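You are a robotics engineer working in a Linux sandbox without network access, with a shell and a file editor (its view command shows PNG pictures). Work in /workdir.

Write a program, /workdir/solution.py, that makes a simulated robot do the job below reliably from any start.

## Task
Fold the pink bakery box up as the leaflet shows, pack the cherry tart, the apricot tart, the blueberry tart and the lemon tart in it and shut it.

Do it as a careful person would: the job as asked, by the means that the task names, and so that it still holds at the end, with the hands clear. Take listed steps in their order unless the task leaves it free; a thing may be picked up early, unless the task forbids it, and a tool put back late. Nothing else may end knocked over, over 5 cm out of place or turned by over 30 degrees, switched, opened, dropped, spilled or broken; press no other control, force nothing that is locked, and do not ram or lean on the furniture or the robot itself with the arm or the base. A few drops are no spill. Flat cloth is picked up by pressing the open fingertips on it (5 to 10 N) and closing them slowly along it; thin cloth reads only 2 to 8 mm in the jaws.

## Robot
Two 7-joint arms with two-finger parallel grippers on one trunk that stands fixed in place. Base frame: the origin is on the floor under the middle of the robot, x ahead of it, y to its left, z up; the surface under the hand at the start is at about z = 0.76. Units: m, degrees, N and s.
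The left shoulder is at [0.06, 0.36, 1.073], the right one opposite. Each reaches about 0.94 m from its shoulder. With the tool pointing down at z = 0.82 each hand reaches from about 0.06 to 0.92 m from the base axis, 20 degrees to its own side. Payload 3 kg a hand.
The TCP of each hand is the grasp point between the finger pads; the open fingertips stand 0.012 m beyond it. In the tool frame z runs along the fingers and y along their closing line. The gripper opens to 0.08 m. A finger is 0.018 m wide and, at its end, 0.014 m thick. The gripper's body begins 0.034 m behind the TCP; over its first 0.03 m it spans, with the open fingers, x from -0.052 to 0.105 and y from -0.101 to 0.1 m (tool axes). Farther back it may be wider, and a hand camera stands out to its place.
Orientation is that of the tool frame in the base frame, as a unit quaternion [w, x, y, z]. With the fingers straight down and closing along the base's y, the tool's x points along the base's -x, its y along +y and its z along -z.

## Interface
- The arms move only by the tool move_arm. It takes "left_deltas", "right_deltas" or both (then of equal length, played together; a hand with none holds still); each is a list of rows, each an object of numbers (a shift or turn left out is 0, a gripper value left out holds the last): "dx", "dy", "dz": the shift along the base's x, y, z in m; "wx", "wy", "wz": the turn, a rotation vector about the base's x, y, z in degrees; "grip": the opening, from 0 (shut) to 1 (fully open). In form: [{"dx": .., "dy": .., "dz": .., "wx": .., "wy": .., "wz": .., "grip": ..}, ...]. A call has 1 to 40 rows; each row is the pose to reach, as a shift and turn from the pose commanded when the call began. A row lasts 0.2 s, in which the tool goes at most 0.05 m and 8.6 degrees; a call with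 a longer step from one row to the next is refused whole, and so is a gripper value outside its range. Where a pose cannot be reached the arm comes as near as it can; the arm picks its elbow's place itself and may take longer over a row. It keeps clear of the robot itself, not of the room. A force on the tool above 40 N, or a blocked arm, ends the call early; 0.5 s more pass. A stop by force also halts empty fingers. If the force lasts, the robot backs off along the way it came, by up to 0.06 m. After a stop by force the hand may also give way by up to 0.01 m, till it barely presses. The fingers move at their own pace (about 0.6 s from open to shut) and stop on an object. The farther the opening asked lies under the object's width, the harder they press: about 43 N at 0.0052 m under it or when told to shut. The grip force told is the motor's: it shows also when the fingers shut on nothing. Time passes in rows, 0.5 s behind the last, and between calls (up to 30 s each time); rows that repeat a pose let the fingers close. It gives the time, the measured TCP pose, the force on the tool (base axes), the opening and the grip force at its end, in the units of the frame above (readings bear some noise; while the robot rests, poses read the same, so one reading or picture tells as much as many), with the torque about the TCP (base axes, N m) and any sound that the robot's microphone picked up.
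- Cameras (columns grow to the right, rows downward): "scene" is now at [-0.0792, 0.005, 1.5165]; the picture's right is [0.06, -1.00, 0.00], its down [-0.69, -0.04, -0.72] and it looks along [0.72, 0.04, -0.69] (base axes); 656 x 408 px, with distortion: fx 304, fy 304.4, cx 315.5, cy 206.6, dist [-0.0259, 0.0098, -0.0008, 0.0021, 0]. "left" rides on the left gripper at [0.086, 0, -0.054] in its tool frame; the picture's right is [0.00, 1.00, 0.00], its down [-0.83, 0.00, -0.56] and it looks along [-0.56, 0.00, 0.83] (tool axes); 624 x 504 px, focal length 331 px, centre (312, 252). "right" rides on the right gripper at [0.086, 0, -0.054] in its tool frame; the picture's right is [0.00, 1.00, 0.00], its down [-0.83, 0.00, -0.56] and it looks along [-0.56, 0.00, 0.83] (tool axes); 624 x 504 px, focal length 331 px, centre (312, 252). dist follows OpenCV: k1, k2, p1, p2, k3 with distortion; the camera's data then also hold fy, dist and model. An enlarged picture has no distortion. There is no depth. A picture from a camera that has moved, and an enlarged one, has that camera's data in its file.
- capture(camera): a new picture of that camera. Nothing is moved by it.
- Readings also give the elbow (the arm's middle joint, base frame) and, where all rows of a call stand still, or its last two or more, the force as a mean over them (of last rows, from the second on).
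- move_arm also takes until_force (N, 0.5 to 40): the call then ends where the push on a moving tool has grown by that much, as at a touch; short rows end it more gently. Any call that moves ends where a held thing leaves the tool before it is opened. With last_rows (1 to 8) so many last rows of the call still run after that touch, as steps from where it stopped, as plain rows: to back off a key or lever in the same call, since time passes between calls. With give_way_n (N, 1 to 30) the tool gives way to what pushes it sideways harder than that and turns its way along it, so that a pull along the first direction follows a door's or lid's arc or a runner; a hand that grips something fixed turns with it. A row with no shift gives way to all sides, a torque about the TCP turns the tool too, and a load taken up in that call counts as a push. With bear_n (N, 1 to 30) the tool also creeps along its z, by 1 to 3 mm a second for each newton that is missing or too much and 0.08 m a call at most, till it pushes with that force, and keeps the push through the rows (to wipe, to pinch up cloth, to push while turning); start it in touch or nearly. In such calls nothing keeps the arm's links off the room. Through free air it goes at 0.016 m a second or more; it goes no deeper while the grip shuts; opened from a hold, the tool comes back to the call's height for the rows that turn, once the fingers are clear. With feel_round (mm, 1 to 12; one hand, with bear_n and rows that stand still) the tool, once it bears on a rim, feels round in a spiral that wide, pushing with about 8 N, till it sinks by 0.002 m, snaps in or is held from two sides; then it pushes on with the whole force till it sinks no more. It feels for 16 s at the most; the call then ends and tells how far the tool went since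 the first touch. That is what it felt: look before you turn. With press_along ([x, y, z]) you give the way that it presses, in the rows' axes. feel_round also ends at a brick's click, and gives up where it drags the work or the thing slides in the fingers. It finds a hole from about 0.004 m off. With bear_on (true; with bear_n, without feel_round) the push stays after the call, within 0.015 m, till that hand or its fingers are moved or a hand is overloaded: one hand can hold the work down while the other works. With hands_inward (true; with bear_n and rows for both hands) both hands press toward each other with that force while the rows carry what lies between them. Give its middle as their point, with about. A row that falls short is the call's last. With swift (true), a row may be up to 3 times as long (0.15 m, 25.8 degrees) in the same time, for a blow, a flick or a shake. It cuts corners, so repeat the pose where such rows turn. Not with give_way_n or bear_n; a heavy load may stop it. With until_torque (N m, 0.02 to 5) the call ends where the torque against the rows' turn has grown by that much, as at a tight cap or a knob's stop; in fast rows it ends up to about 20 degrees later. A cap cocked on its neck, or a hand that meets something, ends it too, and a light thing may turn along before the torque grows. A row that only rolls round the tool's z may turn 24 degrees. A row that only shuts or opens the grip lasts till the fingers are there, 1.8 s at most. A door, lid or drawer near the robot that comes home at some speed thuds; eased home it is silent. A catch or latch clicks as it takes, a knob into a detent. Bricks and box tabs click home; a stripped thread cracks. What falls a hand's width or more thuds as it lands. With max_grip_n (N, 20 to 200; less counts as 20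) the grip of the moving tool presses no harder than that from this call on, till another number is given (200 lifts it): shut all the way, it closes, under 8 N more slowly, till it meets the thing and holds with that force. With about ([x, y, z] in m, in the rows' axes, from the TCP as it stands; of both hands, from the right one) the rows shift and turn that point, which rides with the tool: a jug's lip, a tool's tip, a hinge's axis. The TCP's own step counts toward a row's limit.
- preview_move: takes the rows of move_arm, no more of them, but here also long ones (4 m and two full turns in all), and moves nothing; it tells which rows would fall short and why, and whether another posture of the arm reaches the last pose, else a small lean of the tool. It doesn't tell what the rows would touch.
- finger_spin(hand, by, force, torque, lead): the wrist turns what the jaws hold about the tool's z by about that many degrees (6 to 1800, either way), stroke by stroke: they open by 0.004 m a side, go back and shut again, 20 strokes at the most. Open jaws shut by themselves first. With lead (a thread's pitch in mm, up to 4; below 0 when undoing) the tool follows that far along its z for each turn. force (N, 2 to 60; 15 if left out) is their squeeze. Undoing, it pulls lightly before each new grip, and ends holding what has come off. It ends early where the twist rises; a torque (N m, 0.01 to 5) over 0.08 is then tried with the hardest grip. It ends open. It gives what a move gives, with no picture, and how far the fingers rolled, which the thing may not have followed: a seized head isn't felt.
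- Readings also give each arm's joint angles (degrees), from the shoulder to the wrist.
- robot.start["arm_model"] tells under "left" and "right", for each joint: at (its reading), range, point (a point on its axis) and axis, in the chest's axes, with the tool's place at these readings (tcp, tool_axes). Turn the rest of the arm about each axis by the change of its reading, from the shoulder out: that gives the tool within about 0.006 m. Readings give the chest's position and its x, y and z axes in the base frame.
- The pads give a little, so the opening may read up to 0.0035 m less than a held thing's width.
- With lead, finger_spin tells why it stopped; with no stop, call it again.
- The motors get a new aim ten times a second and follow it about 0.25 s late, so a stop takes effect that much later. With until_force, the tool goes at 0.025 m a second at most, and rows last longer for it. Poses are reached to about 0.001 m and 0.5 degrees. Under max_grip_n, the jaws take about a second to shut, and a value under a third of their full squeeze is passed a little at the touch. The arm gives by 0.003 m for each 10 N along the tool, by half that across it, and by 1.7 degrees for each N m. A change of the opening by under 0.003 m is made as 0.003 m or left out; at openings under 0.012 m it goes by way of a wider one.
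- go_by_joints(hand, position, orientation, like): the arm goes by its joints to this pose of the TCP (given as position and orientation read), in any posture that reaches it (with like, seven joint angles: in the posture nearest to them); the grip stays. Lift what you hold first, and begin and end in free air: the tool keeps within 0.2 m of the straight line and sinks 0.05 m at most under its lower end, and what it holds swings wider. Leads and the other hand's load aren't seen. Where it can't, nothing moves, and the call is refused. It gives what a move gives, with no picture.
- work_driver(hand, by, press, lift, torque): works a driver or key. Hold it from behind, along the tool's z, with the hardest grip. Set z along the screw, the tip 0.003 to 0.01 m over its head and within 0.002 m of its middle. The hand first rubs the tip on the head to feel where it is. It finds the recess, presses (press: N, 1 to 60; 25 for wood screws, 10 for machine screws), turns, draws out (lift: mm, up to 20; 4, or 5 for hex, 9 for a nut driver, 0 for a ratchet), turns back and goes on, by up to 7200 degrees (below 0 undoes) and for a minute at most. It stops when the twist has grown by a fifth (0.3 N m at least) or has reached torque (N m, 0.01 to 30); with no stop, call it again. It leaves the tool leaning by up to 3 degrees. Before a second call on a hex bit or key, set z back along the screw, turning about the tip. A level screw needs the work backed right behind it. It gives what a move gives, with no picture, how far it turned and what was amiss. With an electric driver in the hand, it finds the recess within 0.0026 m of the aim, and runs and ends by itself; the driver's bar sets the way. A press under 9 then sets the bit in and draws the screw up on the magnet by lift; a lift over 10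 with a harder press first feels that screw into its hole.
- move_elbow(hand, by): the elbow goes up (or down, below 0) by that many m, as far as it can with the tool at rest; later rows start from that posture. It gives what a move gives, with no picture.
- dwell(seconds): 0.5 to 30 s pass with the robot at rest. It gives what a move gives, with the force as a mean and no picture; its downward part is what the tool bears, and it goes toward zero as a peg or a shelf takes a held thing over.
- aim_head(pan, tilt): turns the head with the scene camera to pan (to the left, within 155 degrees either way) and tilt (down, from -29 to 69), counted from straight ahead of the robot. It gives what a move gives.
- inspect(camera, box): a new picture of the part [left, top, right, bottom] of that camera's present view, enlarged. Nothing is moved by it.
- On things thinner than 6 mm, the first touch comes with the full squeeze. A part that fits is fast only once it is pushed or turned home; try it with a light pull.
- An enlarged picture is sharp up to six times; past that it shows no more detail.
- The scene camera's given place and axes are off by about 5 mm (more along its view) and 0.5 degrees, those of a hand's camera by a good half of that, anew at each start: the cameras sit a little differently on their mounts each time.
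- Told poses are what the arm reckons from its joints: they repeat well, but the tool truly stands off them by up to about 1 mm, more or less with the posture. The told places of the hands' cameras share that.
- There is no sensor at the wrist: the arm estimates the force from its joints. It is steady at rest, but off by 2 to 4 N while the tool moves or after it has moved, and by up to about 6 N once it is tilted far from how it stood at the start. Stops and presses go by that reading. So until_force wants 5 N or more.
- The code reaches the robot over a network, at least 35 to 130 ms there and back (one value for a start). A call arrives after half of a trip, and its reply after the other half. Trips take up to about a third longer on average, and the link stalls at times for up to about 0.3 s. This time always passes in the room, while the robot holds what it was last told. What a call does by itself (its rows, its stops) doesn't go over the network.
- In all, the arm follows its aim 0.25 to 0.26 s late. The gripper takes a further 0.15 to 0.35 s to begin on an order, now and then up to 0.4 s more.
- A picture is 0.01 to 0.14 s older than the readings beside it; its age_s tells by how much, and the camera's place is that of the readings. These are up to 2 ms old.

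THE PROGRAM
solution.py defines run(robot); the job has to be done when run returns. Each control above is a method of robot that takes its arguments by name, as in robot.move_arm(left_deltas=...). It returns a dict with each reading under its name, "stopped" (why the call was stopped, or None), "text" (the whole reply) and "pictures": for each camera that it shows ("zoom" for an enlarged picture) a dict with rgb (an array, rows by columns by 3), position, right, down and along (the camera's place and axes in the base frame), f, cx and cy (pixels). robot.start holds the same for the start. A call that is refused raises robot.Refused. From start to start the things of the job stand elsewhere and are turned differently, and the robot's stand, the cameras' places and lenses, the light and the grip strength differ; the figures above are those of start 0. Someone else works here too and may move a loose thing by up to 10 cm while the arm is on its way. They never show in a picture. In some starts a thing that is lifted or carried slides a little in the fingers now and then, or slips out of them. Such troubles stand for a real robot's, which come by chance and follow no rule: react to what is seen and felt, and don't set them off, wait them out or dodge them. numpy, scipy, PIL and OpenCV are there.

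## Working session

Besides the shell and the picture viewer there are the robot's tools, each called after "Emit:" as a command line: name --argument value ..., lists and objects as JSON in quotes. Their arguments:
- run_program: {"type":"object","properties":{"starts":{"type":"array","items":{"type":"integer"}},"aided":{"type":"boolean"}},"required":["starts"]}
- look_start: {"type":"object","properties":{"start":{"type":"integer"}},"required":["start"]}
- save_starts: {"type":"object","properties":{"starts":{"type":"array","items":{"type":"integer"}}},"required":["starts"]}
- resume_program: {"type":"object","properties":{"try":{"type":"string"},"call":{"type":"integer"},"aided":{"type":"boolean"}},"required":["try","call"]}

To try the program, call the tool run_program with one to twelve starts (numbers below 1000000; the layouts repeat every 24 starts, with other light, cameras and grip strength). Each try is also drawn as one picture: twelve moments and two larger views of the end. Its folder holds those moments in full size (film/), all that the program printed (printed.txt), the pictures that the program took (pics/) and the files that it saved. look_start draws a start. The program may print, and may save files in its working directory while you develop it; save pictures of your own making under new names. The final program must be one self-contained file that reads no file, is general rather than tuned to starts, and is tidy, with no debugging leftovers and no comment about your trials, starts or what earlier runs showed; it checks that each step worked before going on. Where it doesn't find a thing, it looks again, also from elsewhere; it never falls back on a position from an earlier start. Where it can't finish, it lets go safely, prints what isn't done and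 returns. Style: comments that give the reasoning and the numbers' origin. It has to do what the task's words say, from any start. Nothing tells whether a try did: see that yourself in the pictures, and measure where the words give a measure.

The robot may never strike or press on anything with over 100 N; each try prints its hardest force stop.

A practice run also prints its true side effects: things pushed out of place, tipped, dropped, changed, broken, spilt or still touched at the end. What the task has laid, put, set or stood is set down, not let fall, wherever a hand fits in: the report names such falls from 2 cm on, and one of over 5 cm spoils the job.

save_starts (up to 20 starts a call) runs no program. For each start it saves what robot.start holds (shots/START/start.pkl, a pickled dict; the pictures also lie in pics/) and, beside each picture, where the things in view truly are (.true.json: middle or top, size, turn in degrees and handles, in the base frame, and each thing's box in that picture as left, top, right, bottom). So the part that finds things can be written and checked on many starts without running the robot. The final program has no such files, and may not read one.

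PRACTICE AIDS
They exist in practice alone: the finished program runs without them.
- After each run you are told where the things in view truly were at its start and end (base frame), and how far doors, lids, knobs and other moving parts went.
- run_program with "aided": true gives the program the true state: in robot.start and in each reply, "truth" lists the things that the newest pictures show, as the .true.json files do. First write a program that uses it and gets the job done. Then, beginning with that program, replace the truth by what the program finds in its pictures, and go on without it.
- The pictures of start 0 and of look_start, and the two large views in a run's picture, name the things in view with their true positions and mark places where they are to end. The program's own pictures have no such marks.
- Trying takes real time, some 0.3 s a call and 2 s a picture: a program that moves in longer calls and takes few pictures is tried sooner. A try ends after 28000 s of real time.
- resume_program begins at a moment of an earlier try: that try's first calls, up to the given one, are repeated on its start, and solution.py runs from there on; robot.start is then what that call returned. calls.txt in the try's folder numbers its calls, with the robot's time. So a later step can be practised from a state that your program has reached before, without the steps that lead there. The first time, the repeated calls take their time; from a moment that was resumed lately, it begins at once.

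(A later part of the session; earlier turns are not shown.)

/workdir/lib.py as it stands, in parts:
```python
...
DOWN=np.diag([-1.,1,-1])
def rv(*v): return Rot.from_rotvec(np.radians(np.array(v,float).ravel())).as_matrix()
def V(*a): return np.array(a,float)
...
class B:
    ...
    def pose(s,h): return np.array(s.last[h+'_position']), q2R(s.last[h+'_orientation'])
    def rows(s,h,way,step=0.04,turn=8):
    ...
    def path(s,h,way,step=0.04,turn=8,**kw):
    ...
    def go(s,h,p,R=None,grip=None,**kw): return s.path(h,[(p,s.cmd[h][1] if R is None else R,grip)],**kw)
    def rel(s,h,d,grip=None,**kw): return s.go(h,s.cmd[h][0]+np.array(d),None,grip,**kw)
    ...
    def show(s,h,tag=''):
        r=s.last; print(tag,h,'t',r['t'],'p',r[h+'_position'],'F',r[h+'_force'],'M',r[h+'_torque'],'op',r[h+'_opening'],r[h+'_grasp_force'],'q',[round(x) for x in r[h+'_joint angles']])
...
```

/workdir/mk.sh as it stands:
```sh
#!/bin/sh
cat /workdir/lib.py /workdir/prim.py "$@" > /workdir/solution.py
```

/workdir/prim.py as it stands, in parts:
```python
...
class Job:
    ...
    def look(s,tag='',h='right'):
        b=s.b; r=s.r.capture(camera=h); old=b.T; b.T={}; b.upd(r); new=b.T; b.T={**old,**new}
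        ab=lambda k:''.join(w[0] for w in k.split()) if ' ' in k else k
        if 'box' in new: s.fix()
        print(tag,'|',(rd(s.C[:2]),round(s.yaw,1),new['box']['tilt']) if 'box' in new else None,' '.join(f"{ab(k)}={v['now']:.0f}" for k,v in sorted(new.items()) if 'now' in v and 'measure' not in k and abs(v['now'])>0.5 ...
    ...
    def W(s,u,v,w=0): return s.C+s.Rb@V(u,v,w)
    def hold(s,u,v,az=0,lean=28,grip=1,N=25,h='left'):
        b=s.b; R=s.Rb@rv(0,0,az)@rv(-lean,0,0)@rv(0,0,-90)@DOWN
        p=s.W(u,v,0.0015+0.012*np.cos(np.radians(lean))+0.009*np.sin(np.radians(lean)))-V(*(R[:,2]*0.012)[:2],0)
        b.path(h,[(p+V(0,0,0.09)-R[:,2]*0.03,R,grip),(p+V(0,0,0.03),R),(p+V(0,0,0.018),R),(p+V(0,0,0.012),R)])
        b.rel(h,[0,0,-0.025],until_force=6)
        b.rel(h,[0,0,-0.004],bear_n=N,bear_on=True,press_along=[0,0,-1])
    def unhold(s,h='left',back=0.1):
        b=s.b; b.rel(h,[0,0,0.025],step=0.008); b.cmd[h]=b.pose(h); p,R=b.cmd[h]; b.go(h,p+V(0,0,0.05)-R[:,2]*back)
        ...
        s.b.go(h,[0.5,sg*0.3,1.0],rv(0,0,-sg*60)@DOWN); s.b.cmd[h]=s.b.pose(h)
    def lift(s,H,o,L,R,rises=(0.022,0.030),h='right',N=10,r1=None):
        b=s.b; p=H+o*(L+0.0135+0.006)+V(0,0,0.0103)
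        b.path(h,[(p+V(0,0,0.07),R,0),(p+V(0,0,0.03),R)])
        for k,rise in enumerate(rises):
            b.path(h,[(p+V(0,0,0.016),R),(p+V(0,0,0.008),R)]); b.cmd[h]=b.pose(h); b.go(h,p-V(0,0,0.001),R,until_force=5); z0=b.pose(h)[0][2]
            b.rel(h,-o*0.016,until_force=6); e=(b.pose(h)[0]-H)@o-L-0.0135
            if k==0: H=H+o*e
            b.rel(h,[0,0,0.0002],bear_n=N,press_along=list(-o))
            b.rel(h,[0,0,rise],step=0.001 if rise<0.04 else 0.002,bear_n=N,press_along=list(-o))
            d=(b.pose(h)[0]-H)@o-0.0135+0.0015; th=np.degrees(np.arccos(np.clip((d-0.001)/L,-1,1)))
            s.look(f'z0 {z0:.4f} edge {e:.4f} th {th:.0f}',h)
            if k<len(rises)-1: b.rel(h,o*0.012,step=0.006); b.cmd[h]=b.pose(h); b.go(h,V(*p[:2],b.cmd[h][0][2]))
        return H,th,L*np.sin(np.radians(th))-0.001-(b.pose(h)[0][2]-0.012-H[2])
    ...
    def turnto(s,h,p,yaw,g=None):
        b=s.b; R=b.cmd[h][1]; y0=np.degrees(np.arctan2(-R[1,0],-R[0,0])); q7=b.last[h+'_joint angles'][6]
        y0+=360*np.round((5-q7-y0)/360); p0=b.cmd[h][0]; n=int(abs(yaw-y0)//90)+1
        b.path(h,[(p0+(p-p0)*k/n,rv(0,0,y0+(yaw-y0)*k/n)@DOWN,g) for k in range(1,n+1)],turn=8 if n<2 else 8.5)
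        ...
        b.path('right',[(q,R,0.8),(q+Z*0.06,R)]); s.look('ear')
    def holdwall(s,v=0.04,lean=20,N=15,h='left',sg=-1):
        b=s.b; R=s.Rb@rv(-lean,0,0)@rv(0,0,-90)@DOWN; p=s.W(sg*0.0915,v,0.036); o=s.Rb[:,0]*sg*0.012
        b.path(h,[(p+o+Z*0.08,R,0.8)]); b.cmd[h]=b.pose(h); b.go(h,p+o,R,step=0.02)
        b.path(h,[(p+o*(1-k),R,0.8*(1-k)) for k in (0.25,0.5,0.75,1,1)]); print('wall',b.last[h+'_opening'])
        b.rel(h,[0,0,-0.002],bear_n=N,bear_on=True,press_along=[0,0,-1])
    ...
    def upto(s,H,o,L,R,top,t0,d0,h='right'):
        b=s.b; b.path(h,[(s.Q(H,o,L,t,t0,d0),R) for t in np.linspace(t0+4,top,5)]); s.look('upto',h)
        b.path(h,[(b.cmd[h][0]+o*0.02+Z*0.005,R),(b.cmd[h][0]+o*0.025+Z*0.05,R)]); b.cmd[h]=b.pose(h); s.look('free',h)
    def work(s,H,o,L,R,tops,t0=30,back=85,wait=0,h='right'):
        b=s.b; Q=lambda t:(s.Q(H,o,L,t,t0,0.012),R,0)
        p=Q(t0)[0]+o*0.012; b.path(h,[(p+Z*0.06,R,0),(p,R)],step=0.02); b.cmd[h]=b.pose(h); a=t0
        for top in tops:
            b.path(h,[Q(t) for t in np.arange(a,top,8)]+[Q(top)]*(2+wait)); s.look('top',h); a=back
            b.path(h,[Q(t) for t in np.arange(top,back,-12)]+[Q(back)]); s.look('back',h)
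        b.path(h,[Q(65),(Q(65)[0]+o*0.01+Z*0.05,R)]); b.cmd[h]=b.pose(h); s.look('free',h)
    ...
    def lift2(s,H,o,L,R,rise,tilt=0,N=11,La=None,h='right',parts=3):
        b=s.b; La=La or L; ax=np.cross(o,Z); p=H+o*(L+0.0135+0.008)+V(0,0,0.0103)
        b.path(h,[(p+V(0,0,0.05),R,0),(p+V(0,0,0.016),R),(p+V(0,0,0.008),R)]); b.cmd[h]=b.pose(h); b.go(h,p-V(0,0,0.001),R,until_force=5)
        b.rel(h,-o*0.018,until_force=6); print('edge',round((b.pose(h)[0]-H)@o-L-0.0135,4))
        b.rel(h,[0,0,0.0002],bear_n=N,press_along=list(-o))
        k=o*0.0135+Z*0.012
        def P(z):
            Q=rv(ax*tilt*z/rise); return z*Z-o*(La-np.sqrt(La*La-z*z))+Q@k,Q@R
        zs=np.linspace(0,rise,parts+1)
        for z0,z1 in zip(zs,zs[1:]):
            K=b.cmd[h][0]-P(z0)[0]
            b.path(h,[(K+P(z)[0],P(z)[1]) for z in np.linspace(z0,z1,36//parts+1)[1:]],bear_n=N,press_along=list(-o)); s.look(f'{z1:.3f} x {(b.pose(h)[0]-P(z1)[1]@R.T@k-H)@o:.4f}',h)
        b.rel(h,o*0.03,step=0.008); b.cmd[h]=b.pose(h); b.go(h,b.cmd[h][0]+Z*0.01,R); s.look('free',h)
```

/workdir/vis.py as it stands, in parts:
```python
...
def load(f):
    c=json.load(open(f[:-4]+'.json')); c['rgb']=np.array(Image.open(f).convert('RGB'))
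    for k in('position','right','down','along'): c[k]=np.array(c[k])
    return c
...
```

```bash
cd /workdir && ls runs/031_start0/pics/*.png | tail -6; head -12 runs/031_start0/calls.txt | tail -3; sed -n 128,136p runs/031_start0/calls.txt; cat mont.py; grep -v truly runs/031_start0/printed.txt | head -3 | cut -c1-400
```

```text
runs/031_start0/pics/193_right.png
runs/031_start0/pics/195_right.png
runs/031_start0/pics/197_right.png
runs/031_start0/pics/199_right.png
runs/031_start0/pics/202_right.png
runs/031_start0/pics/204_right.png
10 18.1 s move_arm
11 19.9 s move_arm
12 20.9 s move_arm
128 222.9 s capture
129 223.1 s capture
130 224.5 s move_arm
131 225.7 s move_arm
132 227.1 s move_arm
133 227.9 s move_arm
134 230.9 s move_arm
135 231.1 s capture
136 234.1 s move_arm
import sys
from PIL import Image
out=sys.argv[1]; nc=int(sys.argv[2]); sc=float(sys.argv[3]); fs=sys.argv[4:]
ims=[Image.open(f).convert('RGB') for f in fs]
ims=[i.resize((int(i.width*sc),int(i.height*sc)),Image.LANCZOS) for i in ims]
w=max(i.width for i in ims); h=max(i.height for i in ims)
W=Image.new('RGB',(w*nc,h*((len(ims)+nc-1)//nc)))
for k,i in enumerate(ims): W.paste(i,((k%nc)*w,(k//nc)*h))
W.save(out)
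 | ([0.651, -0.248], 1.0, 0) lbe=77 lfe=77 ls=90 rbe=77 rfe=77 F [0.8, -0.1, 1.7] [-4.4, 3.1, 14.1] t 222.9
   >> ['stopped in row 1 (right hand): the force on the tool passed its limit at 40 N (the readings are from after the stop); the commanded pose is now the me']
edge -0.0072
```

```bash
cd /workdir && P=runs/031_start0/pics; python3 mont.py pics/a.png 2 1.0 $P/195_right.png $P/199_right.png $P/202_right.png $P/204_right.png
```

```text
(no output)
```

View /workdir/pics/a.png

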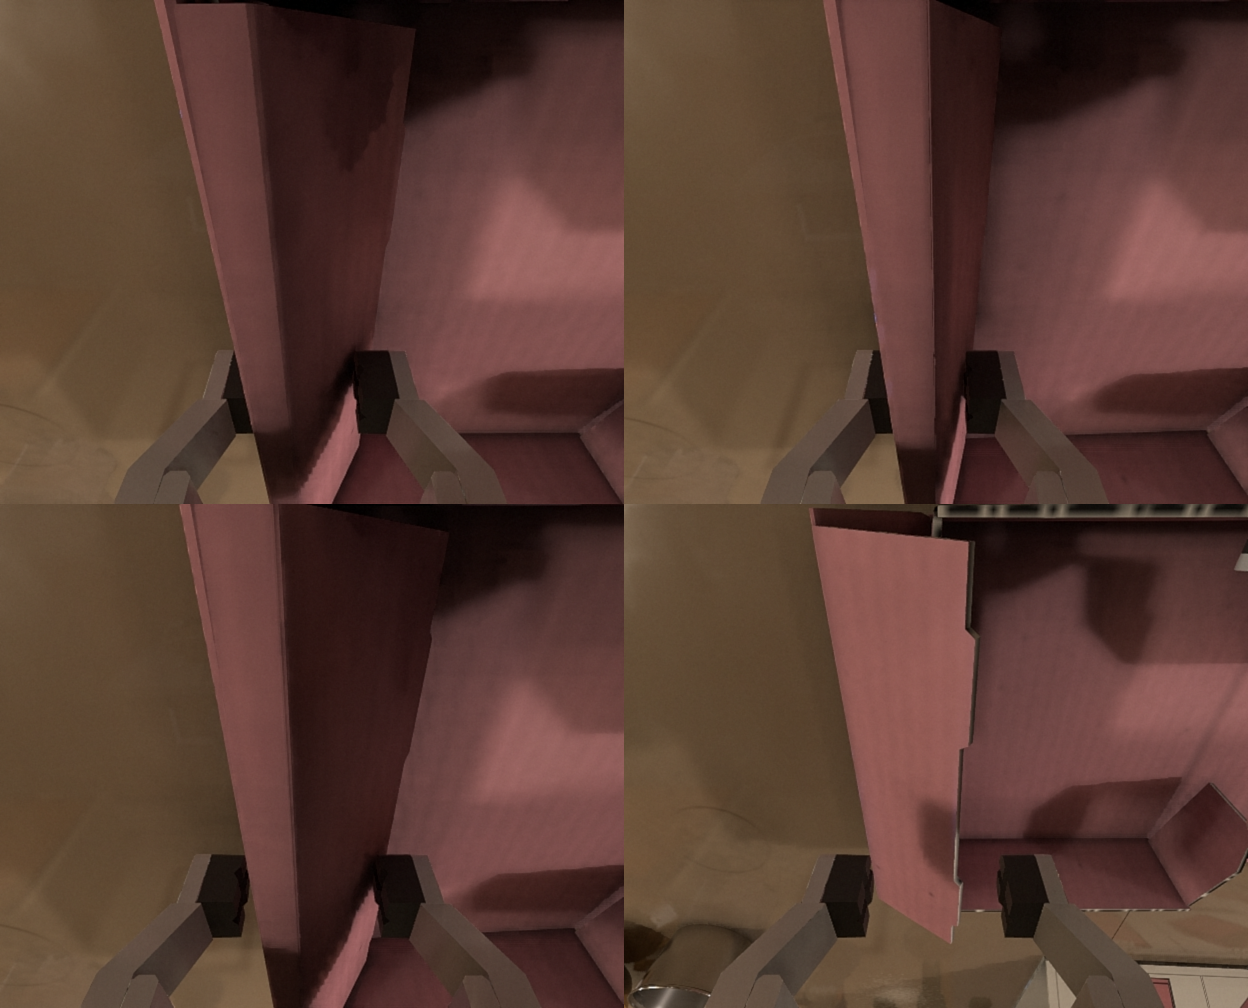

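```bash
cd /workdir && python3 - <<'E'
import json,glob
T={}
for n in (0,2,4,6,14,15,16):
  for f in glob.glob(f'shots/{n}/pics/*.true.json'):
    t=json.load(open(f)); t=t['things'] if isinstance(t,dict) else t
    for x in t: T[x['name']]=x
for k,v in T.items():
    if 'bakery' in k and any(w in k for w in('inner','top','front wall','flap','lid')): print({a:b for a,b in v.items() if a not in('box',)})
E
sed -n '150,172p' runs/031_start0/calls.txt | tr '\n' ';'
```

```text
{'name': 'pink bakery box left lid wing', 'centre': [0.615, -0.076, 0.761], 'handles': [[0.599, -0.065, 0.761]], 'moves': 'turns', 'axis': [-0.04, 1.0, 0.0], 'pivot': [0.634, -0.079, 0.761], 'now': 0.0, 'shut_open': [90.0, 0.0]}
{'name': 'pink bakery box lid', 'centre': [0.721, -0.075, 0.761], 'moves': 'turns', 'axis': [1.0, 0.04, 0.0], 'pivot': [0.724, -0.147, 0.761], 'now': 0.0, 'shut_open': [90.0, 0.0]}
{'name': 'pink bakery box lid flap', 'centre': [0.718, 0.017, 0.761], 'handles': [[0.717, 0.031, 0.761]], 'moves': 'turns', 'axis': [1.0, 0.04, 0.0], 'pivot': [0.719, -0.004, 0.761], 'now': 0.0, 'shut_open': [90.0, 0.0]}
{'name': 'pink bakery box right lid wing', 'centre': [0.817, -0.033, 0.761], 'handles': [[0.832, -0.021, 0.761]], 'moves': 'turns', 'axis': [0.02, -1.0, 0.0], 'pivot': [0.797, -0.036, 0.761], 'now': 0.0, 'shut_open': [90.0, 0.0]}
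{'name': 'pink bakery box front wall', 'centre': [0.728, -0.392, 0.761], 'moves': 'turns', 'axis': [-1.0, 0.05, 0.0], 'pivot': [0.729, -0.367, 0.761], 'now': -0.0, 'shut_open': [90.0, 0.0]}
{'name': 'pink bakery box wall top', 'centre': [0.726, -0.421, 0.761], 'moves': 'turns', 'axis': [-1.0, 0.05, 0.0], 'pivot': [0.726, -0.418, 0.761], 'now': -0.0, 'shut_open': [90.0, 0.0]}
{'name': 'pink bakery box inner wall', 'centre': [0.725, -0.45, 0.761], 'handles': [[0.724, -0.467, 0.761]], 'moves': 'turns', 'axis': [-1.0, 0.05, 0.0], 'pivot': [0.726, -0.424, 0.761], 'now': -0.0, 'shut_open': [90.0, 0.0]}
150 250.9 s move_arm;151 251.0 s capture;152 252.9 s move_arm;153 253.0 s capture;154 254.9 s move_arm;155 255.0 s capture;156 256.8 s move_arm;157 257.0 s capture;158 258.9 s move_arm;159 259.0 s capture;160 260.9 s move_arm;161 261.0 s capture;162 262.9 s move_arm;163 263.0 s capture;164 265.0 s move_arm;165 265.1 s capture;166 267.5 s move_arm;167 267.8 s capture;168 268.9 s move_arm;169 269.0 s capture;
```

```bash
cd /workdir && cat > ex/e21.py <<'E'
def run(robot):
    j=Job(robot); b=j.b; j.look(); W=j.W; b.show('right')
    b.rel('right',[0,0,0],0); j.look((b.last['right_opening'],b.last['right_grasp_force']))
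    for k in range(4):
        b.rel('right',[0,0,0.0015],0); j.look((b.last['right_opening'],b.last['right_grasp_force']))
    b.rel('right',[0,0,0],0.4); j.look('open')
E
./mk.sh ex/e21.py
```

```text
(no output)
```

Emit:
resume_program --try "031_start0" --call 165 --aided true

```text
start 0: the program ran to its end; ended at 273 s after 13 calls; force stops 1, the hardest at 40 N; side effects: bakery box left side is still touched; picture: runs/032_start0/film.png
truly, at the start (base frame, m): pink bakery box middle [0.686, -0.222, 0.761], turned 2.0 degrees; cherry tart middle [0.727, 0.36, 0.774], turned -85.0 degrees; pink bakery box inside top [0.686, -0.22, 0.763], turned 2.0 degrees; apricot tart middle [0.734, 0.272, 0.774], turned -62.0 degrees; blueberry tart middle [0.655, 0.354, 0.774], turned -39.0 degrees; lemon tart middle [0.662, 0.267, 0.774], turned -16.0 degrees; measure button middle [0.657, 0.497, 0.789], slid to -0.0 (shut 0.0, open 0.003); tin tart tray middle [0.695, 0.313, 0.766], turned -85.0 degrees; laser measure middle [0.675, 0.5, 0.773], turned 8.0 degrees; pink bakery box left back ear middle [0.566, -0.124, 0.761], turned to 0.0 degrees (shut 90.0, open 0.0); pink bakery box left side middle [0.569, -0.226, 0.761], turned to -0.0 degrees (shut 90.0, open 0.0); pink bakery box left lid wing middle [0.573, -0.023, 0.761], turned to 0.0 degrees (shut 90.0, open 0.0); pink bakery box back wall middle [0.683, -0.12, 0.761], turned to -0.0 degrees (shut 90.0, open 0.0); pink bakery box lid middle [0.679, -0.023, 0.761], turned to 0.0 degrees (shut 90.0, open 0.0); pink bakery box left front ear middle [0.573, -0.329, 0.761], turned to -0.0 degrees (shut 90.0, open 0.0); pink bakery box lid flap middle [0.676, 0.07, 0.761],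 turned to 0.0 degrees (shut 90.0, open 0.0)
truly, at the end (base frame, m): pink bakery box middle [0.652, -0.248, 0.762], turned 1.0 degrees; pink bakery box inside top [0.652, -0.246, 0.763], turned 1.0 degrees; pink bakery box inner wall middle [0.653, -0.318, 0.789], turned to 100.8 degrees (shut 90.0, open 0.0); pink bakery box front wall middle [0.653, -0.325, 0.787], turned to 89.6 degrees (shut 90.0, open 0.0); pink bakery box wall top middle [0.653, -0.322, 0.813], turned to 78.2 degrees (shut 90.0, open 0.0); pink bakery box left side middle [0.56, -0.25, 0.787], turned to 89.6 degrees (shut 90.0, open 0.0); pink bakery box left back ear middle [0.586, -0.17, 0.787], turned to 76.8 degrees (shut 90.0, open 0.0); pink bakery box right front ear middle [0.716, -0.32, 0.788], turned to 89.6 degrees (shut 90.0, open 0.0); pink bakery box left front ear middle [0.591, -0.323, 0.787], turned to 89.6 degrees (shut 90.0, open 0.0); pink bakery box right side middle [0.744, -0.246, 0.787], turned to 88.6 degrees (shut 90.0, open 0.0); pink bakery box back wall middle [0.65, -0.146, 0.762], turned to -0.2 degrees (shut 90.0, open 0.0); pink bakery box right back ear middle [0.714, -0.167, 0.788], turned to 76.7 degrees (shut 90.0, open 0.0); pink bakery box left lid wing middle [0.541, -0.048, 0.762], turned to 0.1 degrees (shut 90.0, open 0.0); pink bakery box lid middle [0.648, -0.049, 0.762], turned to 0.0 degrees (shut 90.0, open 0.0); pink bakery box lid flap middle [0.646, 0.044, 0.762], turned to 0.1 degrees (shut 90.0, open 0.0); cup of rice middle [0.94, -0.53, 0.786], turned 0.0 degrees
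truly, parts that move: measure button slides from 0 (shut) to 3 (open) mm: -0 at the start, -0 to -0 on the way, -0 at the end; pink bakery box left back ear turns from 90 (shut) to 0 (open) degrees: 0 at the start, 0 to 76.9 on the way, 76.8 at the end; pink bakery box left side turns from 90 (shut) to 0 (open) degrees: -0 at the start, -0 to 90.3 on the way, 89.6 at the end; pink bakery box left lid wing turns from 90 (shut) to 0 (open) degrees: 0 at the start, 0 to 0.1 on the way, 0.1 at the end; pink bakery box back wall turns from 90 (shut) to 0 (open) degrees: -0 at the start, -0.2 to 0.4 on the way, -0.2 at the end; pink bakery box lid turns from 90 (shut) to 0 (open) degrees: 0 at the start, 0 to 0 on the way, 0 at the end; pink bakery box left front ear turns from 90 (shut) to 0 (open) degrees: -0 at the start, -0 to 90 on the way, 89.6 at the end; pink bakery box lid flap turns from 90 (shut) to 0 (open) degrees: 0 at the start, 0 to 0.1 on the way, 0.1 at the end
 | ([0.652, -0.248], 1.0, 0) fw=89 iw=77 lbe=77 lfe=90 ls=89 rbe=77 rfe=90 rs=89 wt=87 F [-5.5, 7.5, 17.7] [1.4, -3.6, 0.8] t 265.1
 right t 265.1 p [0.6539, -0.3182, 0.7938] F [-5.5, 7.5, 17.7] M [0.67, -0.03, -0.07] op 0.0178 39.4 q [-1, 34, 4, 117, -1, 29, 3]
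(0.0173, 37.5) | ([0.652, -0.248], 1.0, 0) fw=89 iw=80 lbe=77 lfe=90 ls=89 rbe=77 rfe=90 rs=89 wt=84 F [-5.3, 7.2, 15.8] [1.1, -3.4, 0.6] t 266.1
(0.0167, 35.4) | ([0.652, -0.248], 1.0, 0) fw=89 iw=83 lbe=77 lfe=90 ls=89 rbe=77 rfe=90 rs=89 wt=82 F [-4.7, 5.7, 14.8] [1.0, -3.2, 0.6] t 267.1
(0.0167, 34.6) | ([0.652, -0.248], 1.0, 0) fw=89 iw=84 lbe=77 lfe=90 ls=89 rbe=77 rfe=90 rs=89 wt=82 F [-3.8, 5.7, 12.7] [1.1, -3.1, 0.7] t 268.1
(0.0164, 32.8) | ([0.652, -0.249], 1.0, 0) fw=90 iw=86 lbe=77 lfe=90 ls=89 rbe=77 rfe=90 rs=89 wt=80 F [-2.3, 5.6, 8.5] [0.7, -3.1, 0.5] t 269.1
(0.0155, 29.4) | ([0.652, -0.249], 1.0, 0) fw=90 iw=91 lbe=77 lfe=90 ls=90 rbe=77 rfe=90 rs=89 wt=77 F [-1.9, 4.8, 6.3] [0.4, -3.0, 0.7] t 270.1
open | ([0.652, -0.248], 1.0, 0) fw=90 iw=101 lbe=77 lfe=90 ls=90 rbe=77 rfe=90 rs=89 wt=78 F [1.0, 0.6, 2.6] [0.5, -0.4, 1.9] t 272.5
```

```bash
cd /workdir
python3 - <<'E'
s=open('/workdir/prim.py').read()
s=s.replace("b.rel(h,-o*0.016,until_force=6); e=","b.rel(h,-o*0.014,until_force=6,step=0.0015); e=").replace("b.rel(h,-o*0.018,until_force=6); print","b.rel(h,-o*0.016,until_force=6,step=0.0015); print")
s=s.replace("    def holdwall(s,v=0.04,lean=20,N=15,h='left',sg=-1):\n        b=s.b; R=s.Rb@rv(-lean,0,0)@rv(0,0,-90)@DOWN;","    def holdwall(s,v=0.04,lean=20,N=15,h='left',sg=-1,az=0):\n        b=s.b; R=s.Rb@rv(0,0,az)@rv(-lean,0,0)@rv(0,0,-90)@DOWN;")
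s+='''    def unwall(s,h):
        b=s.b; b.rel(h,[0,0,0.004],0.5); b.cmd[h]=b.pose(h); b.rel(h,[0,0,0.08])
'''
open('/workdir/prim.py','w').write(s)
E
cat > ex/e22.py <<'E'
def run(robot):
    j=Job(robot); b=j.b; j.look(); W=j.W; print([k for k in b.last if not k.startswith(('left','right'))])
    b.rel('right',[0,0,0.09]); j.unwall('left'); j.look()
    RR=j.Rb@rv(0,0,90)@DOWN
    j.hold(0.0,0.258,0,lean=30,grip=0.6); b.show('left')
    j.turnto('right',W(0.14,0.1,0.12),j.yaw+90,0)
    for sg in(1,-1):
        H=W(sg*0.087,0.192); o=sg*j.Rb[:,0]
        H,th,d0=j.lift(H,o,0.043,RR,rises=(0.019,0.026)); j.upto(H,o,0.043,RR,70,th,d0)
        j.work(H,o,0.043,RR,[172],back=85,wait=25)
        if sg==1: b.path('right',[(W(0.13,0.13,0.12),RR),(W(-0.14,0.13,0.12),RR)])
    b.go('right',W(-0.1,0.0,0.14)); j.unhold(back=0.02); j.look()
E
./mk.sh ex/e22.py; tail -1 runs/032_start0/calls.txt
```

```text
178 272.7 s capture
```

Emit:
resume_program --try "032_start0" --call 178 --aided true

```text
start 0: the program ran to its end; ended at 381 s after 68 calls; force stops 0; side effects: none; picture: runs/033_start0/film.png
truly, at the start (base frame, m): pink bakery box middle [0.686, -0.222, 0.761], turned 2.0 degrees; cherry tart middle [0.727, 0.36, 0.774], turned -85.0 degrees; pink bakery box inside top [0.686, -0.22, 0.763], turned 2.0 degrees; apricot tart middle [0.734, 0.272, 0.774], turned -62.0 degrees; blueberry tart middle [0.655, 0.354, 0.774], turned -39.0 degrees; lemon tart middle [0.662, 0.267, 0.774], turned -16.0 degrees; measure button middle [0.657, 0.497, 0.789], slid to -0.0 (shut 0.0, open 0.003); tin tart tray middle [0.695, 0.313, 0.766], turned -85.0 degrees; laser measure middle [0.675, 0.5, 0.773], turned 8.0 degrees; pink bakery box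 left back ear middle [0.566, -0.124, 0.761], turned to 0.0 degrees (shut 90.0, open 0.0); pink bakery box left side middle [0.569, -0.226, 0.761], turned to -0.0 degrees (shut 90.0, open 0.0); pink bakery box left lid wing middle [0.573, -0.023, 0.761], turned to 0.0 degrees (shut 90.0, open 0.0); pink bakery box back wall middle [0.683, -0.12, 0.761], turned to -0.0 degrees (shut 90.0, open 0.0); pink bakery box lid middle [0.679, -0.023, 0.761], turned to 0.0 degrees (shut 90.0, open 0.0); pink bakery box left front ear middle [0.573, -0.329, 0.761], turned to -0.0 degrees (shut 90.0, open 0.0); pink bakery box lid flap middle [0.676, 0.07, 0.761], turned to 0.0 degrees (shut 90.0, open 0.0)
truly, at the end (base frame, m): pink bakery box middle [0.654, -0.248, 0.762], turned 1.0 degrees; cherry tart middle [0.727, 0.36, 0.774], turned -85.0 degrees; pink bakery box inside top [0.654, -0.246, 0.763], turned 1.0 degrees; apricot tart middle [0.734, 0.272, 0.774], turned -62.0 degrees; blueberry tart middle [0.655, 0.354, 0.774], turned -39.0 degrees; lemon tart middle [0.662, 0.267, 0.774], turned -16.0 degrees; pink bakery box lid flap middle [0.646, 0.044, 0.762], turned to 0.8 degrees (shut 90.0, open 0.0); pink bakery box left side middle [0.562, -0.25, 0.787], turned to 88.7 degrees (shut 90.0, open 0.0); pink bakery box lid middle [0.649, -0.049, 0.761], turned to 0.0 degrees (shut 90.0, open 0.0); pink bakery box right lid wing middle [0.733, -0.043, 0.781], turned to 99.4 degrees (shut 90.0, open 0.0); pink bakery box left lid wing middle [0.564, -0.048, 0.781], turned to 97.6 degrees (shut 90.0, open 0.0); pink bakery box left front ear middle [0.593, -0.323, 0.788], turned to 89.6 degrees (shut 90.0, open 0.0); pink bakery box left back ear middle [0.588,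 -0.17, 0.788], turned to 76.8 degrees (shut 90.0, open 0.0); pink bakery box wall top middle [0.656, -0.321, 0.813], turned to 79.8 degrees (shut 90.0, open 0.0); pink bakery box inner wall middle [0.656, -0.317, 0.789], turned to 99.2 degrees (shut 90.0, open 0.0); pink bakery box front wall middle [0.656, -0.325, 0.787], turned to 89.5 degrees (shut 90.0, open 0.0)
truly, parts that move: measure button slides from 0 (shut) to 3 (open) mm: -0 at the start, -0 to -0 on the way, -0 at the end; pink bakery box left back ear turns from 90 (shut) to 0 (open) degrees: 0 at the start, 0 to 76.9 on the way, 76.8 at the end; pink bakery box left side turns from 90 (shut) to 0 (open) degrees: -0 at the start, -0 to 89.6 on the way, 88.7 at the end; pink bakery box left lid wing turns from 90 (shut) to 0 (open) degrees: 0 at the start, -0.1 to 165.7 on the way, 97.6 at the end; pink bakery box back wall turns from 90 (shut) to 0 (open) degrees: -0 at the start, -0.2 to -0 on the way, -0 at the end; pink bakery box lid turns from 90 (shut) to 0 (open) degrees: 0 at the start, -1 to 0.1 on the way, 0 at the end; pink bakery box left front ear turns from 90 (shut) to 0 (open) degrees: -0 at the start, -0 to 89.6 on the way, 89.6 at the end; pink bakery box lid flap turns from 90 (shut) to 0 (open) degrees: 0 at the start, 0 to 0.8 on the way, 0.8 at the end
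e=77 lfe=90 ls=90 rbe=77 rs=89 wt=78 F [1.0, 0.6, 2.7] [0.8, -0.6, 1.7] t 272.7
['stopped', 'text', 't', 'chest position', 'chest axes', 'head pan, tilt', 'stops so far', 'taken', 'truth', 'pictures', 'arm_model']
 | ([0.652, -0.248], 1.0, 0) fw=90 iw=100 lbe=77 lfe=90 ls=90 rbe=77 rs=89 wt=79 F [2.0, -0.9, 1.0] [-0.3, -0.6, 1.3] t 276.7
 left t 282.1 p [0.6484, 0.0159, 0.7775] F [-3.6, 2.2, 21.5] M [0.21, 0.02, -0.44] op 0.0477 0.2 q [-8, 54, 37, 104, -2, 20, -73]
z0 0.7717 edge -0.0017 th 27 | ([0.65, -0.248], 1.0, 0) fw=90 iw=99 lbe=77 lfe=90 ls=89 lid=-1 lf=1 rlw=24 wt=80 F [7.0, -0.3, -1.5] [-4.4, 1.8, 24.2] t 296.9
z0 0.7720 edge -0.0004 th 42 | ([0.65, -0.248], 1.0, 0) fw=90 iw=99 lbe=77 lfe=90 ls=89 lf=1 rlw=43 wt=80 F [4.5, 2.5, 1.4] [-4.4, 0.7, 25.9] t 310.7
upto | ([0.65, -0.248], 1.0, 0) fw=90 iw=99 lbe=77 lfe=90 ls=89 lf=1 rlw=68 wt=80 F [5.7, -2.5, 3.0] [-3.9, 0.6, 25.5] t 312.5
free | ([0.65, -0.248], 1.0, 0) fw=90 iw=99 lbe=77 lfe=90 ls=89 lf=1 rlw=32 wt=80 F [0.1, -0.5, 2.3] [-4.0, 0.7, 25.6] t 313.8
top | ([0.65, -0.248], 1.0, 0) fw=90 iw=99 lbe=77 lfe=90 ls=89 lf=1 rlw=169 wt=80 F [1.3, -0.3, 8.6] [-3.8, 0.4, 25.3] t 325.9
back | ([0.65, -0.248], 1.0, 0) fw=90 iw=99 lbe=77 lfe=90 ls=89 lf=1 rlw=100 wt=80 F [-0.5, 0.1, 3.8] [-3.6, -0.1, 25.2] t 328.5
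free | ([0.65, -0.248], 1.0, 0) fw=90 iw=99 lbe=77 lfe=90 ls=89 lf=1 rlw=100 wt=80 F [-0.7, 1.1, 1.6] [-3.9, 0.4, 25.2] t 329.8
z0 0.7706 edge -0.0011 th 36 | ([0.656, -0.248], 1.0, 0) fw=90 iw=99 lbe=77 lfe=90 llw=25 ls=89 lf=1 wt=80 F [-8.8, -1.0, 1.2] [-0.9, 0.6, 25.5] t 343.9
z0 0.7708 edge -0.0041 th 52 | ([0.656, -0.248], 1.0, 0) fw=90 iw=99 lbe=77 lfe=90 llw=46 ls=89 lf=1 wt=80 F [-5.0, -1.0, 4.0] [-0.1, 0.4, 25.3] t 357.6
upto | ([0.656, -0.248], 1.0, 0) fw=90 iw=99 lbe=77 lfe=90 llw=64 ls=89 lf=1 wt=80 F [-3.6, 1.3, 3.5] [-0.6, 0.2, 25.6] t 359.4
free | ([0.656, -0.248], 1.0, 0) fw=90 iw=99 lbe=77 lfe=90 llw=30 ls=89 lf=1 wt=80 F [0.7, 2.4, 0.6] [0.1, 0.5, 24.9] t 360.8
top | ([0.656, -0.248], 1.0, 0) fw=90 iw=99 lbe=77 lfe=90 llw=166 ls=89 lf=1 wt=80 F [1.9, 2.0, 6.4] [-0.4, 0.3, 25.6] t 372.7
back | ([0.656, -0.248], 1.0, 0) fw=90 iw=99 lbe=77 lfe=90 llw=98 ls=89 lf=1 wt=80 F [1.9, 0.7, 3.8] [-0.6, 0.5, 25.6] t 375.3
free | ([0.656, -0.248], 1.0, 0) fw=90 iw=99 lbe=77 lfe=90 llw=98 ls=89 lf=1 wt=80 F [0.2, 1.1, 3.0] [0.4, -0.1, 24.4] t 376.6
 | ([0.654, -0.248], 1.0, 0) fw=90 iw=99 lbe=77 lfe=90 llw=98 ls=89 lf=1 rbe=77 rlw=99 rs=89 wt=80 F [0.5, 1.3, 1.9] [0.5, -0.7, 0.8] t 381.1
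```

```bash
cd /workdir
python3 - <<'E'
s=open('/workdir/prim.py').read()
s=s.replace("def lift(s,H,o,L,R,rises=(0.022,0.030),h='right',N=10,r1=None):\n        b=s.b; p=H+o*(L+0.0135+0.006)+V(0,0,0.0103)\n        b.path(h,[(p+V(0,0,0.07),R,0),","def lift(s,H,o,L,R,rises=(0.022,0.030),h='right',N=10,g=0):\n        b=s.b; H=H+o*g/2; p=H+o*(L+0.0135+0.006)+V(0,0,0.0103)\n        b.path(h,[(p+V(0,0,0.07),R,g/0.08),")
s+='''    def chain(s,tb,tl,r):
        a=np.radians(tb); c=np.radians(tb+tl)
        return V(0.0765+0.0512*np.cos(a)+r*np.cos(c),0.0512*np.sin(a)+r*np.sin(c)),V(np.cos(c),np.sin(c)),V(np.sin(c),-np.cos(c))
    def liftlid(s,tb=30,tl=8,lean=25):
        b=s.b; h='left'
        def P(k):
            C,d,n=s.chain(tb*k,tl*k,0.1431); R=s.Rb@rv(5+(lean-5)*k,0,0)@DOWN
            return s.W(0,*C)-R[:,2]*0.028,R
        p,R=P(0); b.path(h,[(p+Z*0.06,R,0.5),(p,R)],step=0.02); b.path(h,[(p,R,0)]*2); print('flap',b.last['left_opening'])
        b.path(h,[P(k) for k in np.linspace(0,1,12)]+[P(1)]*12); s.look('lifted',h)
        b.path(h,[P(k) for k in np.linspace(1,0.5,6)]+[(*P(0.5),0.5)]*2+[(P(0.5)[0]+Z*0.07,P(0.5)[1])]); s.look('free',h)
    def behind(s,tb,tl,r,lean=45):
        R=s.Rb@rv(-lean,0,0)@rv(0,0,90)@DOWN; m=np.radians(lean); zt=V(-np.sin(m),-np.cos(m)); up=V(-np.cos(m),np.sin(m))
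        if tb+tl<90-lean:
            C,d,n=s.chain(tb,tl,0.1446); F=C+0.0015*n+zt*(0.1446-r)
        else:
            C,d,n=s.chain(tb,tl,r); F=C+0.0015*n
        T=F-up*0.009*np.clip((-up@n)*4,-1,1)-zt*0.012
        return s.W(0,*T),R
    def backup(s):
        b=s.b; h='left'; p,R=s.behind(9,0,0.126); o=s.Rb[:,1]*0.035
        b.path(h,[(p+o+Z*0.06,R,0.7),(p+o,R),(p,R)],step=0.02); s.look('under',h)
        for ts in(range(12,45,4),range(48,91,4)):
            b.path(h,[s.behind(t,t/7,0.126) for t in ts]); s.look('up',h)
        b.path(h,[s.behind(90,15,0.126)]*15); s.look('top',h)
        b.path(h,[s.behind(t,t/7-6,0.126) for t in range(85,40,-5)]); s.look('free',h)
'''
open('/workdir/prim.py','w').write(s)
E
cat > ex/e23.py <<'E'
def run(robot):
    j=Job(robot); b=j.b; j.look(); W=j.W
    RL=j.Rb@DOWN
    b.go('left',W(0.04,0.36,0.12),RL,0.5)
    j.hold(-0.025,0.16,180,lean=6,h='right',N=28); b.show('right')
    H=W(0.04,0.2708); o=j.Rb[:,1]
    H,th,d0=j.lift(H,o,0.042,RL,rises=(0.019,0.026),h='left',g=0.04); j.upto(H,o,0.042,RL,70,th,d0,h='left')
    j.unhold('right',back=0.02); j.look()
    j.holdwall(v=-0.04,lean=15,N=18,h='right',az=180); j.look()
    j.work(W(0,0.2708),o,0.042,RL,[176],back=85,wait=25,h='left')
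    j.liftlid(); j.backup()
E
./mk.sh ex/e23.py; tail -1 runs/033_start0/calls.txt
```

```text
246 381.2 s capture
```

Emit:
resume_program --try "033_start0" --call 246 --aided true

```text
start 0: the program ran to its end; ended at 473 s after 56 calls; force stops 0; side effects: bakery box left side is still touched; picture: runs/034_start0/film.png
truly, at the start (base frame, m): pink bakery box middle [0.686, -0.222, 0.761], turned 2.0 degrees; cherry tart middle [0.727, 0.36, 0.774], turned -85.0 degrees; pink bakery box inside top [0.686, -0.22, 0.763], turned 2.0 degrees; apricot tart middle [0.734, 0.272, 0.774], turned -62.0 degrees; blueberry tart middle [0.655, 0.354, 0.774], turned -39.0 degrees; lemon tart middle [0.662, 0.267, 0.774], turned -16.0 degrees; measure button middle [0.657, 0.497, 0.789], slid to -0.0 (shut 0.0, open 0.003); tin tart tray middle [0.695, 0.313, 0.766], turned -85.0 degrees; laser measure middle [0.675, 0.5, 0.773], turned 8.0 degrees; pink bakery box left back ear middle [0.566, -0.124, 0.761], turned to 0.0 degrees (shut 90.0, open 0.0); pink bakery box left side middle [0.569, -0.226, 0.761], turned to -0.0 degrees (shut 90.0, open 0.0); pink bakery box left lid wing middle [0.573, -0.023, 0.761], turned to 0.0 degrees (shut 90.0, open 0.0); pink bakery box back wall middle [0.683, -0.12, 0.761], turned to -0.0 degrees (shut 90.0, open 0.0); pink bakery box lid middle [0.679, -0.023, 0.761], turned to 0.0 degrees (shut 90.0, open 0.0); pink bakery box left front ear middle [0.573, -0.329, 0.761], turned to -0.0 degrees (shut 90.0, open 0.0); pink bakery box lid flap middle [0.676, 0.07, 0.761], turned to 0.0 degrees (shut 90.0, open 0.0)
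truly, at the end (base frame, m): pink bakery box middle [0.656, -0.249, 0.762], turned 1.0 degrees; cherry tart middle [0.727, 0.36, 0.774], turned -85.0 degrees; pink bakery box inside top [0.656, -0.247, 0.763], turned 1.0 degrees; apricot tart middle [0.734, 0.272, 0.774], turned -62.0 degrees; blueberry tart middle [0.655, 0.354, 0.774], turned -39.0 degrees; lemon tart middle [0.662, 0.267, 0.774], turned -16.0 degrees; pink bakery box left side middle [0.565, -0.25, 0.787], turned to 89.6 degrees (shut 90.0, open 0.0); pink bakery box lid flap middle [0.652, 0.0, 0.84], turned to 92.3 degrees (shut 90.0, open 0.0); pink bakery box inner wall middle [0.657, -0.318, 0.789], turned to 98.9 degrees (shut 90.0, open 0.0); pink bakery box wall top middle [0.658, -0.322, 0.813], turned to 80.2 degrees (shut 90.0, open 0.0); pink bakery box front wall middle [0.658, -0.325, 0.787], turned to 89.5 degrees (shut 90.0, open 0.0); pink bakery box lid middle [0.653, -0.055, 0.792], turned to 22.4 degrees (shut 90.0, open 0.0); pink bakery box right lid wing middle [0.737, -0.059, 0.811], turned to 99.3 degrees (shut 90.0, open 0.0); pink bakery box left lid wing middle [0.566, -0.062, 0.811], turned to 88.9 degrees (shut 90.0, open 0.0); pink bakery box left back ear middle [0.591, -0.17, 0.787], turned to 76.9 degrees (shut 90.0, open 0.0); pink bakery box back wall middle [0.655, -0.146, 0.762], turned to 1.5 degrees (shut 90.0, open 0.0)
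truly, parts that move: measure button slides from 0 (shut) to 3 (open) mm: -0 at the start, -0 to -0 on the way, -0 at the end; pink bakery box left back ear turns from 90 (shut) to 0 (open) degrees: 0 at the start, 0 to 78.3 on the way, 76.9 at the end; pink bakery box left side turns from 90 (shut) to 0 (open) degrees: -0 at the start, -0 to 90.2 on the way, 89.6 at the end; pink bakery box left lid wing turns from 90 (shut) to 0 (open) degrees: 0 at the start, -0.1 to 165.7 on the way, 88.9 at the end; pink bakery box back wall turns from 90 (shut) to 0 (open) degrees: -0 at the start, -0.2 to 17.9 on the way, 1.5 at the end; pink bakery box lid turns from 90 (shut) to 0 (open) degrees: 0 at the start, -1 to 42.7 on the way, 22.4 at the end; pink bakery box left front ear turns from 90 (shut) to 0 (open) degrees: -0 at the start, -0 to 89.6 on the way, 89.6 at the end; pink bakery box lid flap turns from 90 (shut) to 0 (open) degrees: 0 at the start, 0 to 172 on the way, 92.3 at the end
[0.6255, -0.0901, 0.7751] F [-5.5, -1.9, 24.1] M [-0.46, 0.37, -0.06] op 0.0797 0.1 q [5, 42, 19, 110, -15, 30, -58]
z0 0.7723 edge 0.0028 th 32 | ([0.653, -0.248], 1.0, 0) fw=90 iw=99 lbe=77 lfe=90 llw=89 ls=89 lf=26 rbe=77 rlw=99 rs=89 wt=80 F [-5.5, -2.9, 28.3] [1.0, 8.4, 0.2] t 401.4
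z0 0.7720 edge -0.0014 th 52 | ([0.653, -0.248], 1.0, 0) fw=90 iw=99 lbe=77 lfe=90 llw=89 ls=89 lf=48 rbe=77 rlw=99 rs=89 wt=80 F [-4.4, -3.0, 28.2] [-0.6, 6.4, 1.9] t 414.6
upto | ([0.653, -0.248], 1.0, 0) fw=90 iw=99 lbe=77 lfe=90 llw=89 ls=89 lf=66 rbe=77 rlw=99 rs=89 wt=80 F [-4.2, -2.5, 27.9] [0.5, 5.0, 3.1] t 416.4
free | ([0.653, -0.248], 1.0, 0) iw=99 lbe=77 lfe=90 llw=89 ls=89 lf=30 rbe=77 rlw=99 rs=89 F [-3.4, -2.6, 26.7] [-0.5, 0.2, 0.8] t 417.8
 | ([0.653, -0.248], 1.0, 0) iw=99 lbe=77 llw=89 ls=89 lf=30 rbe=77 rlw=99 wt=80 F [-1.3, 1.7, 3.0] [-0.5, -0.2, 1.6] t 420.4
wall 0.0029
 | ([0.655, -0.249], 1.0, 0) fw=90 iw=99 lbe=77 llw=89 ls=90 lf=30 rbe=77 rlw=99 wt=80 F [-4.5, 2.3, 19.1] [0.5, 1.2, 0.4] t 426.4
top | ([0.656, -0.25], 0.0, 0) fw=90 iw=99 lbe=77 llw=89 ls=90 lf=172 rbe=77 rlw=99 wt=80 F [-0.9, 0.9, 16.3] [-2.4, 4.9, 6.0] t 438.9
back | ([0.655, -0.249], 1.0, 0) fw=90 iw=99 lbe=77 llw=89 ls=90 lf=102 rbe=77 rlw=99 wt=80 F [-1.4, 0.3, 18.4] [1.0, 0.1, 0.9] t 441.5
free | ([0.655, -0.249], 1.0, 0) fw=90 iw=99 lbe=77 llw=89 ls=90 lf=102 rbe=77 rlw=99 wt=80 F [0.6, 1.0, 17.2] [0.6, -0.9, 1.7] t 443.6
flap 0.0029
lifted | ([0.656, -0.248], 1.0, 1) bw=18 fw=90 iw=99 lbe=78 llw=89 ls=89 lid=23 lf=73 rbe=77 rlw=99 wt=80 F [-1.7, 2.4, 20.0] [-1.1, -1.1, -1.9] t 453.3
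free | ([0.657, -0.248], 1.0, 0) bw=1 fw=90 iw=99 lbe=77 llw=89 ls=90 lid=6 lf=84 rbe=77 rlw=99 wt=80 F [-0.3, 2.5, 17.6] [-0.9, 1.0, 0.1] t 456.7
under | ([0.656, -0.249], 1.0, 0) bw=2 fw=90 iw=99 lbe=77 llw=89 ls=90 lid=8 lf=84 rbe=77 rlw=99 wt=80 F [1.2, 1.6, 18.3] [0.0, 0.6, -0.1] t 461.3
up | ([0.657, -0.249], 1.0, 0) bw=17 fw=90 iw=99 lbe=78 llw=89 ls=89 lid=43 lf=84 rbe=77 rlw=99 rs=89 wt=80 F [0.5, 1.1, 17.1] [-0.6, 0.4, -0.3] t 463.9
up | ([0.657, -0.249], 1.0, 0) bw=1 fw=90 iw=99 lbe=77 llw=89 ls=90 lid=22 lf=92 rbe=77 rlw=99 rs=89 wt=80 F [2.7, 1.6, 15.8] [-1.5, -1.1, -1.0] t 466.9
top | ([0.656, -0.249], 1.0, 0) bw=2 fw=90 iw=99 lbe=77 llw=89 ls=90 lid=22 lf=92 rbe=77 rlw=99 rs=89 wt=80 F [1.1, 2.7, 17.1] [-2.1, -0.5, -0.5] t 470.7
free | ([0.656, -0.249], 1.0, 0) bw=2 fw=90 iw=99 lbe=77 llw=89 ls=90 lid=22 lf=92 rbe=77 rlw=99 rs=89 wt=80 F [-2.1, 2.8, 18.7] [-0.3, -1.5, 1.0] t 473.3
```

```bash
cd /workdir
cat >> prim.py <<'E'
    def liftlid(s,tb=38,tl=4,lean=25):
        b=s.b; h='left'
        def P(k):
            C,d,n=s.chain(tb*k,tl*k,0.0873+0.002*min(1,4*k)); R=s.Rb@rv(-lean+(tb+tl)*k,0,0)@rv(0,4,0)@rv(0,0,90)@DOWN
            return s.W(-0.085,*(C-n*0.030)),R
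        p,R=P(0); b.path(h,[(p+Z*0.07,R,0.5),(p,R)],step=0.02); b.path(h,[(p,R,0)]*2); b.show('left')
        b.path(h,[P(k) for k in np.linspace(0,1,12)]+[P(1)]*15); s.look('lifted',h); b.show('left')
        b.path(h,[P(k) for k in np.linspace(1,0.5,6)]+[(*P(0.5),0.5)]*2+[(P(0.5)[0]+Z*0.07,P(0.5)[1])]); s.look('free',h)
    def backup(s,t0=19):
        b=s.b; h='left'; r=lambda t:np.interp(t,[t0,90],[0.114,0.128]); p,R=s.behind(t0,0,r(t0),50); o=s.Rb[:,1]*0.045
        b.path(h,[(p+o+Z*0.08,R,0.7),(p+o-Z*0.012,R),(p-Z*0.012,R)],step=0.02); s.look('under',h)
        for ts in(range(t0,35,3),range(36,51,3),range(54,71,4),range(74,91,4)):
            b.path(h,[s.behind(t,t/10,r(t),50) for t in ts]); s.look('up',h)
        b.path(h,[s.behind(90,12,r(90),50)]*15); s.look('top',h); b.show('left')
        b.path(h,[s.behind(t,t/7-6,r(90),50) for t in range(85,45,-5)]); s.look('free',h)
E
cat > ex/e23.py <<'E'
def run(robot):
    j=Job(robot); b=j.b; j.look(); W=j.W
    RL=j.Rb@DOWN
    b.go('left',W(0.04,0.36,0.12),RL,0.5)
    j.hold(-0.02,0.16,180,lean=6,h='right',N=28,grip=0.4)
    H=W(0.04,0.2708); o=j.Rb[:,1]
    H,th,d0=j.lift(H,o,0.042,RL,rises=(0.019,0.026),h='left',g=0.04); j.upto(H,o,0.042,RL,70,th,d0,h='left')
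    j.unhold('right',back=0.02); j.look()
    j.holdwall(v=-0.04,lean=15,N=18,h='right',az=180); j.look()
    j.work(W(0,0.2708),o,0.042,RL,[176],back=85,wait=25,h='left')
    j.liftlid(); j.backup()
E
./mk.sh ex/e23.py
```

```text
(no output)
```

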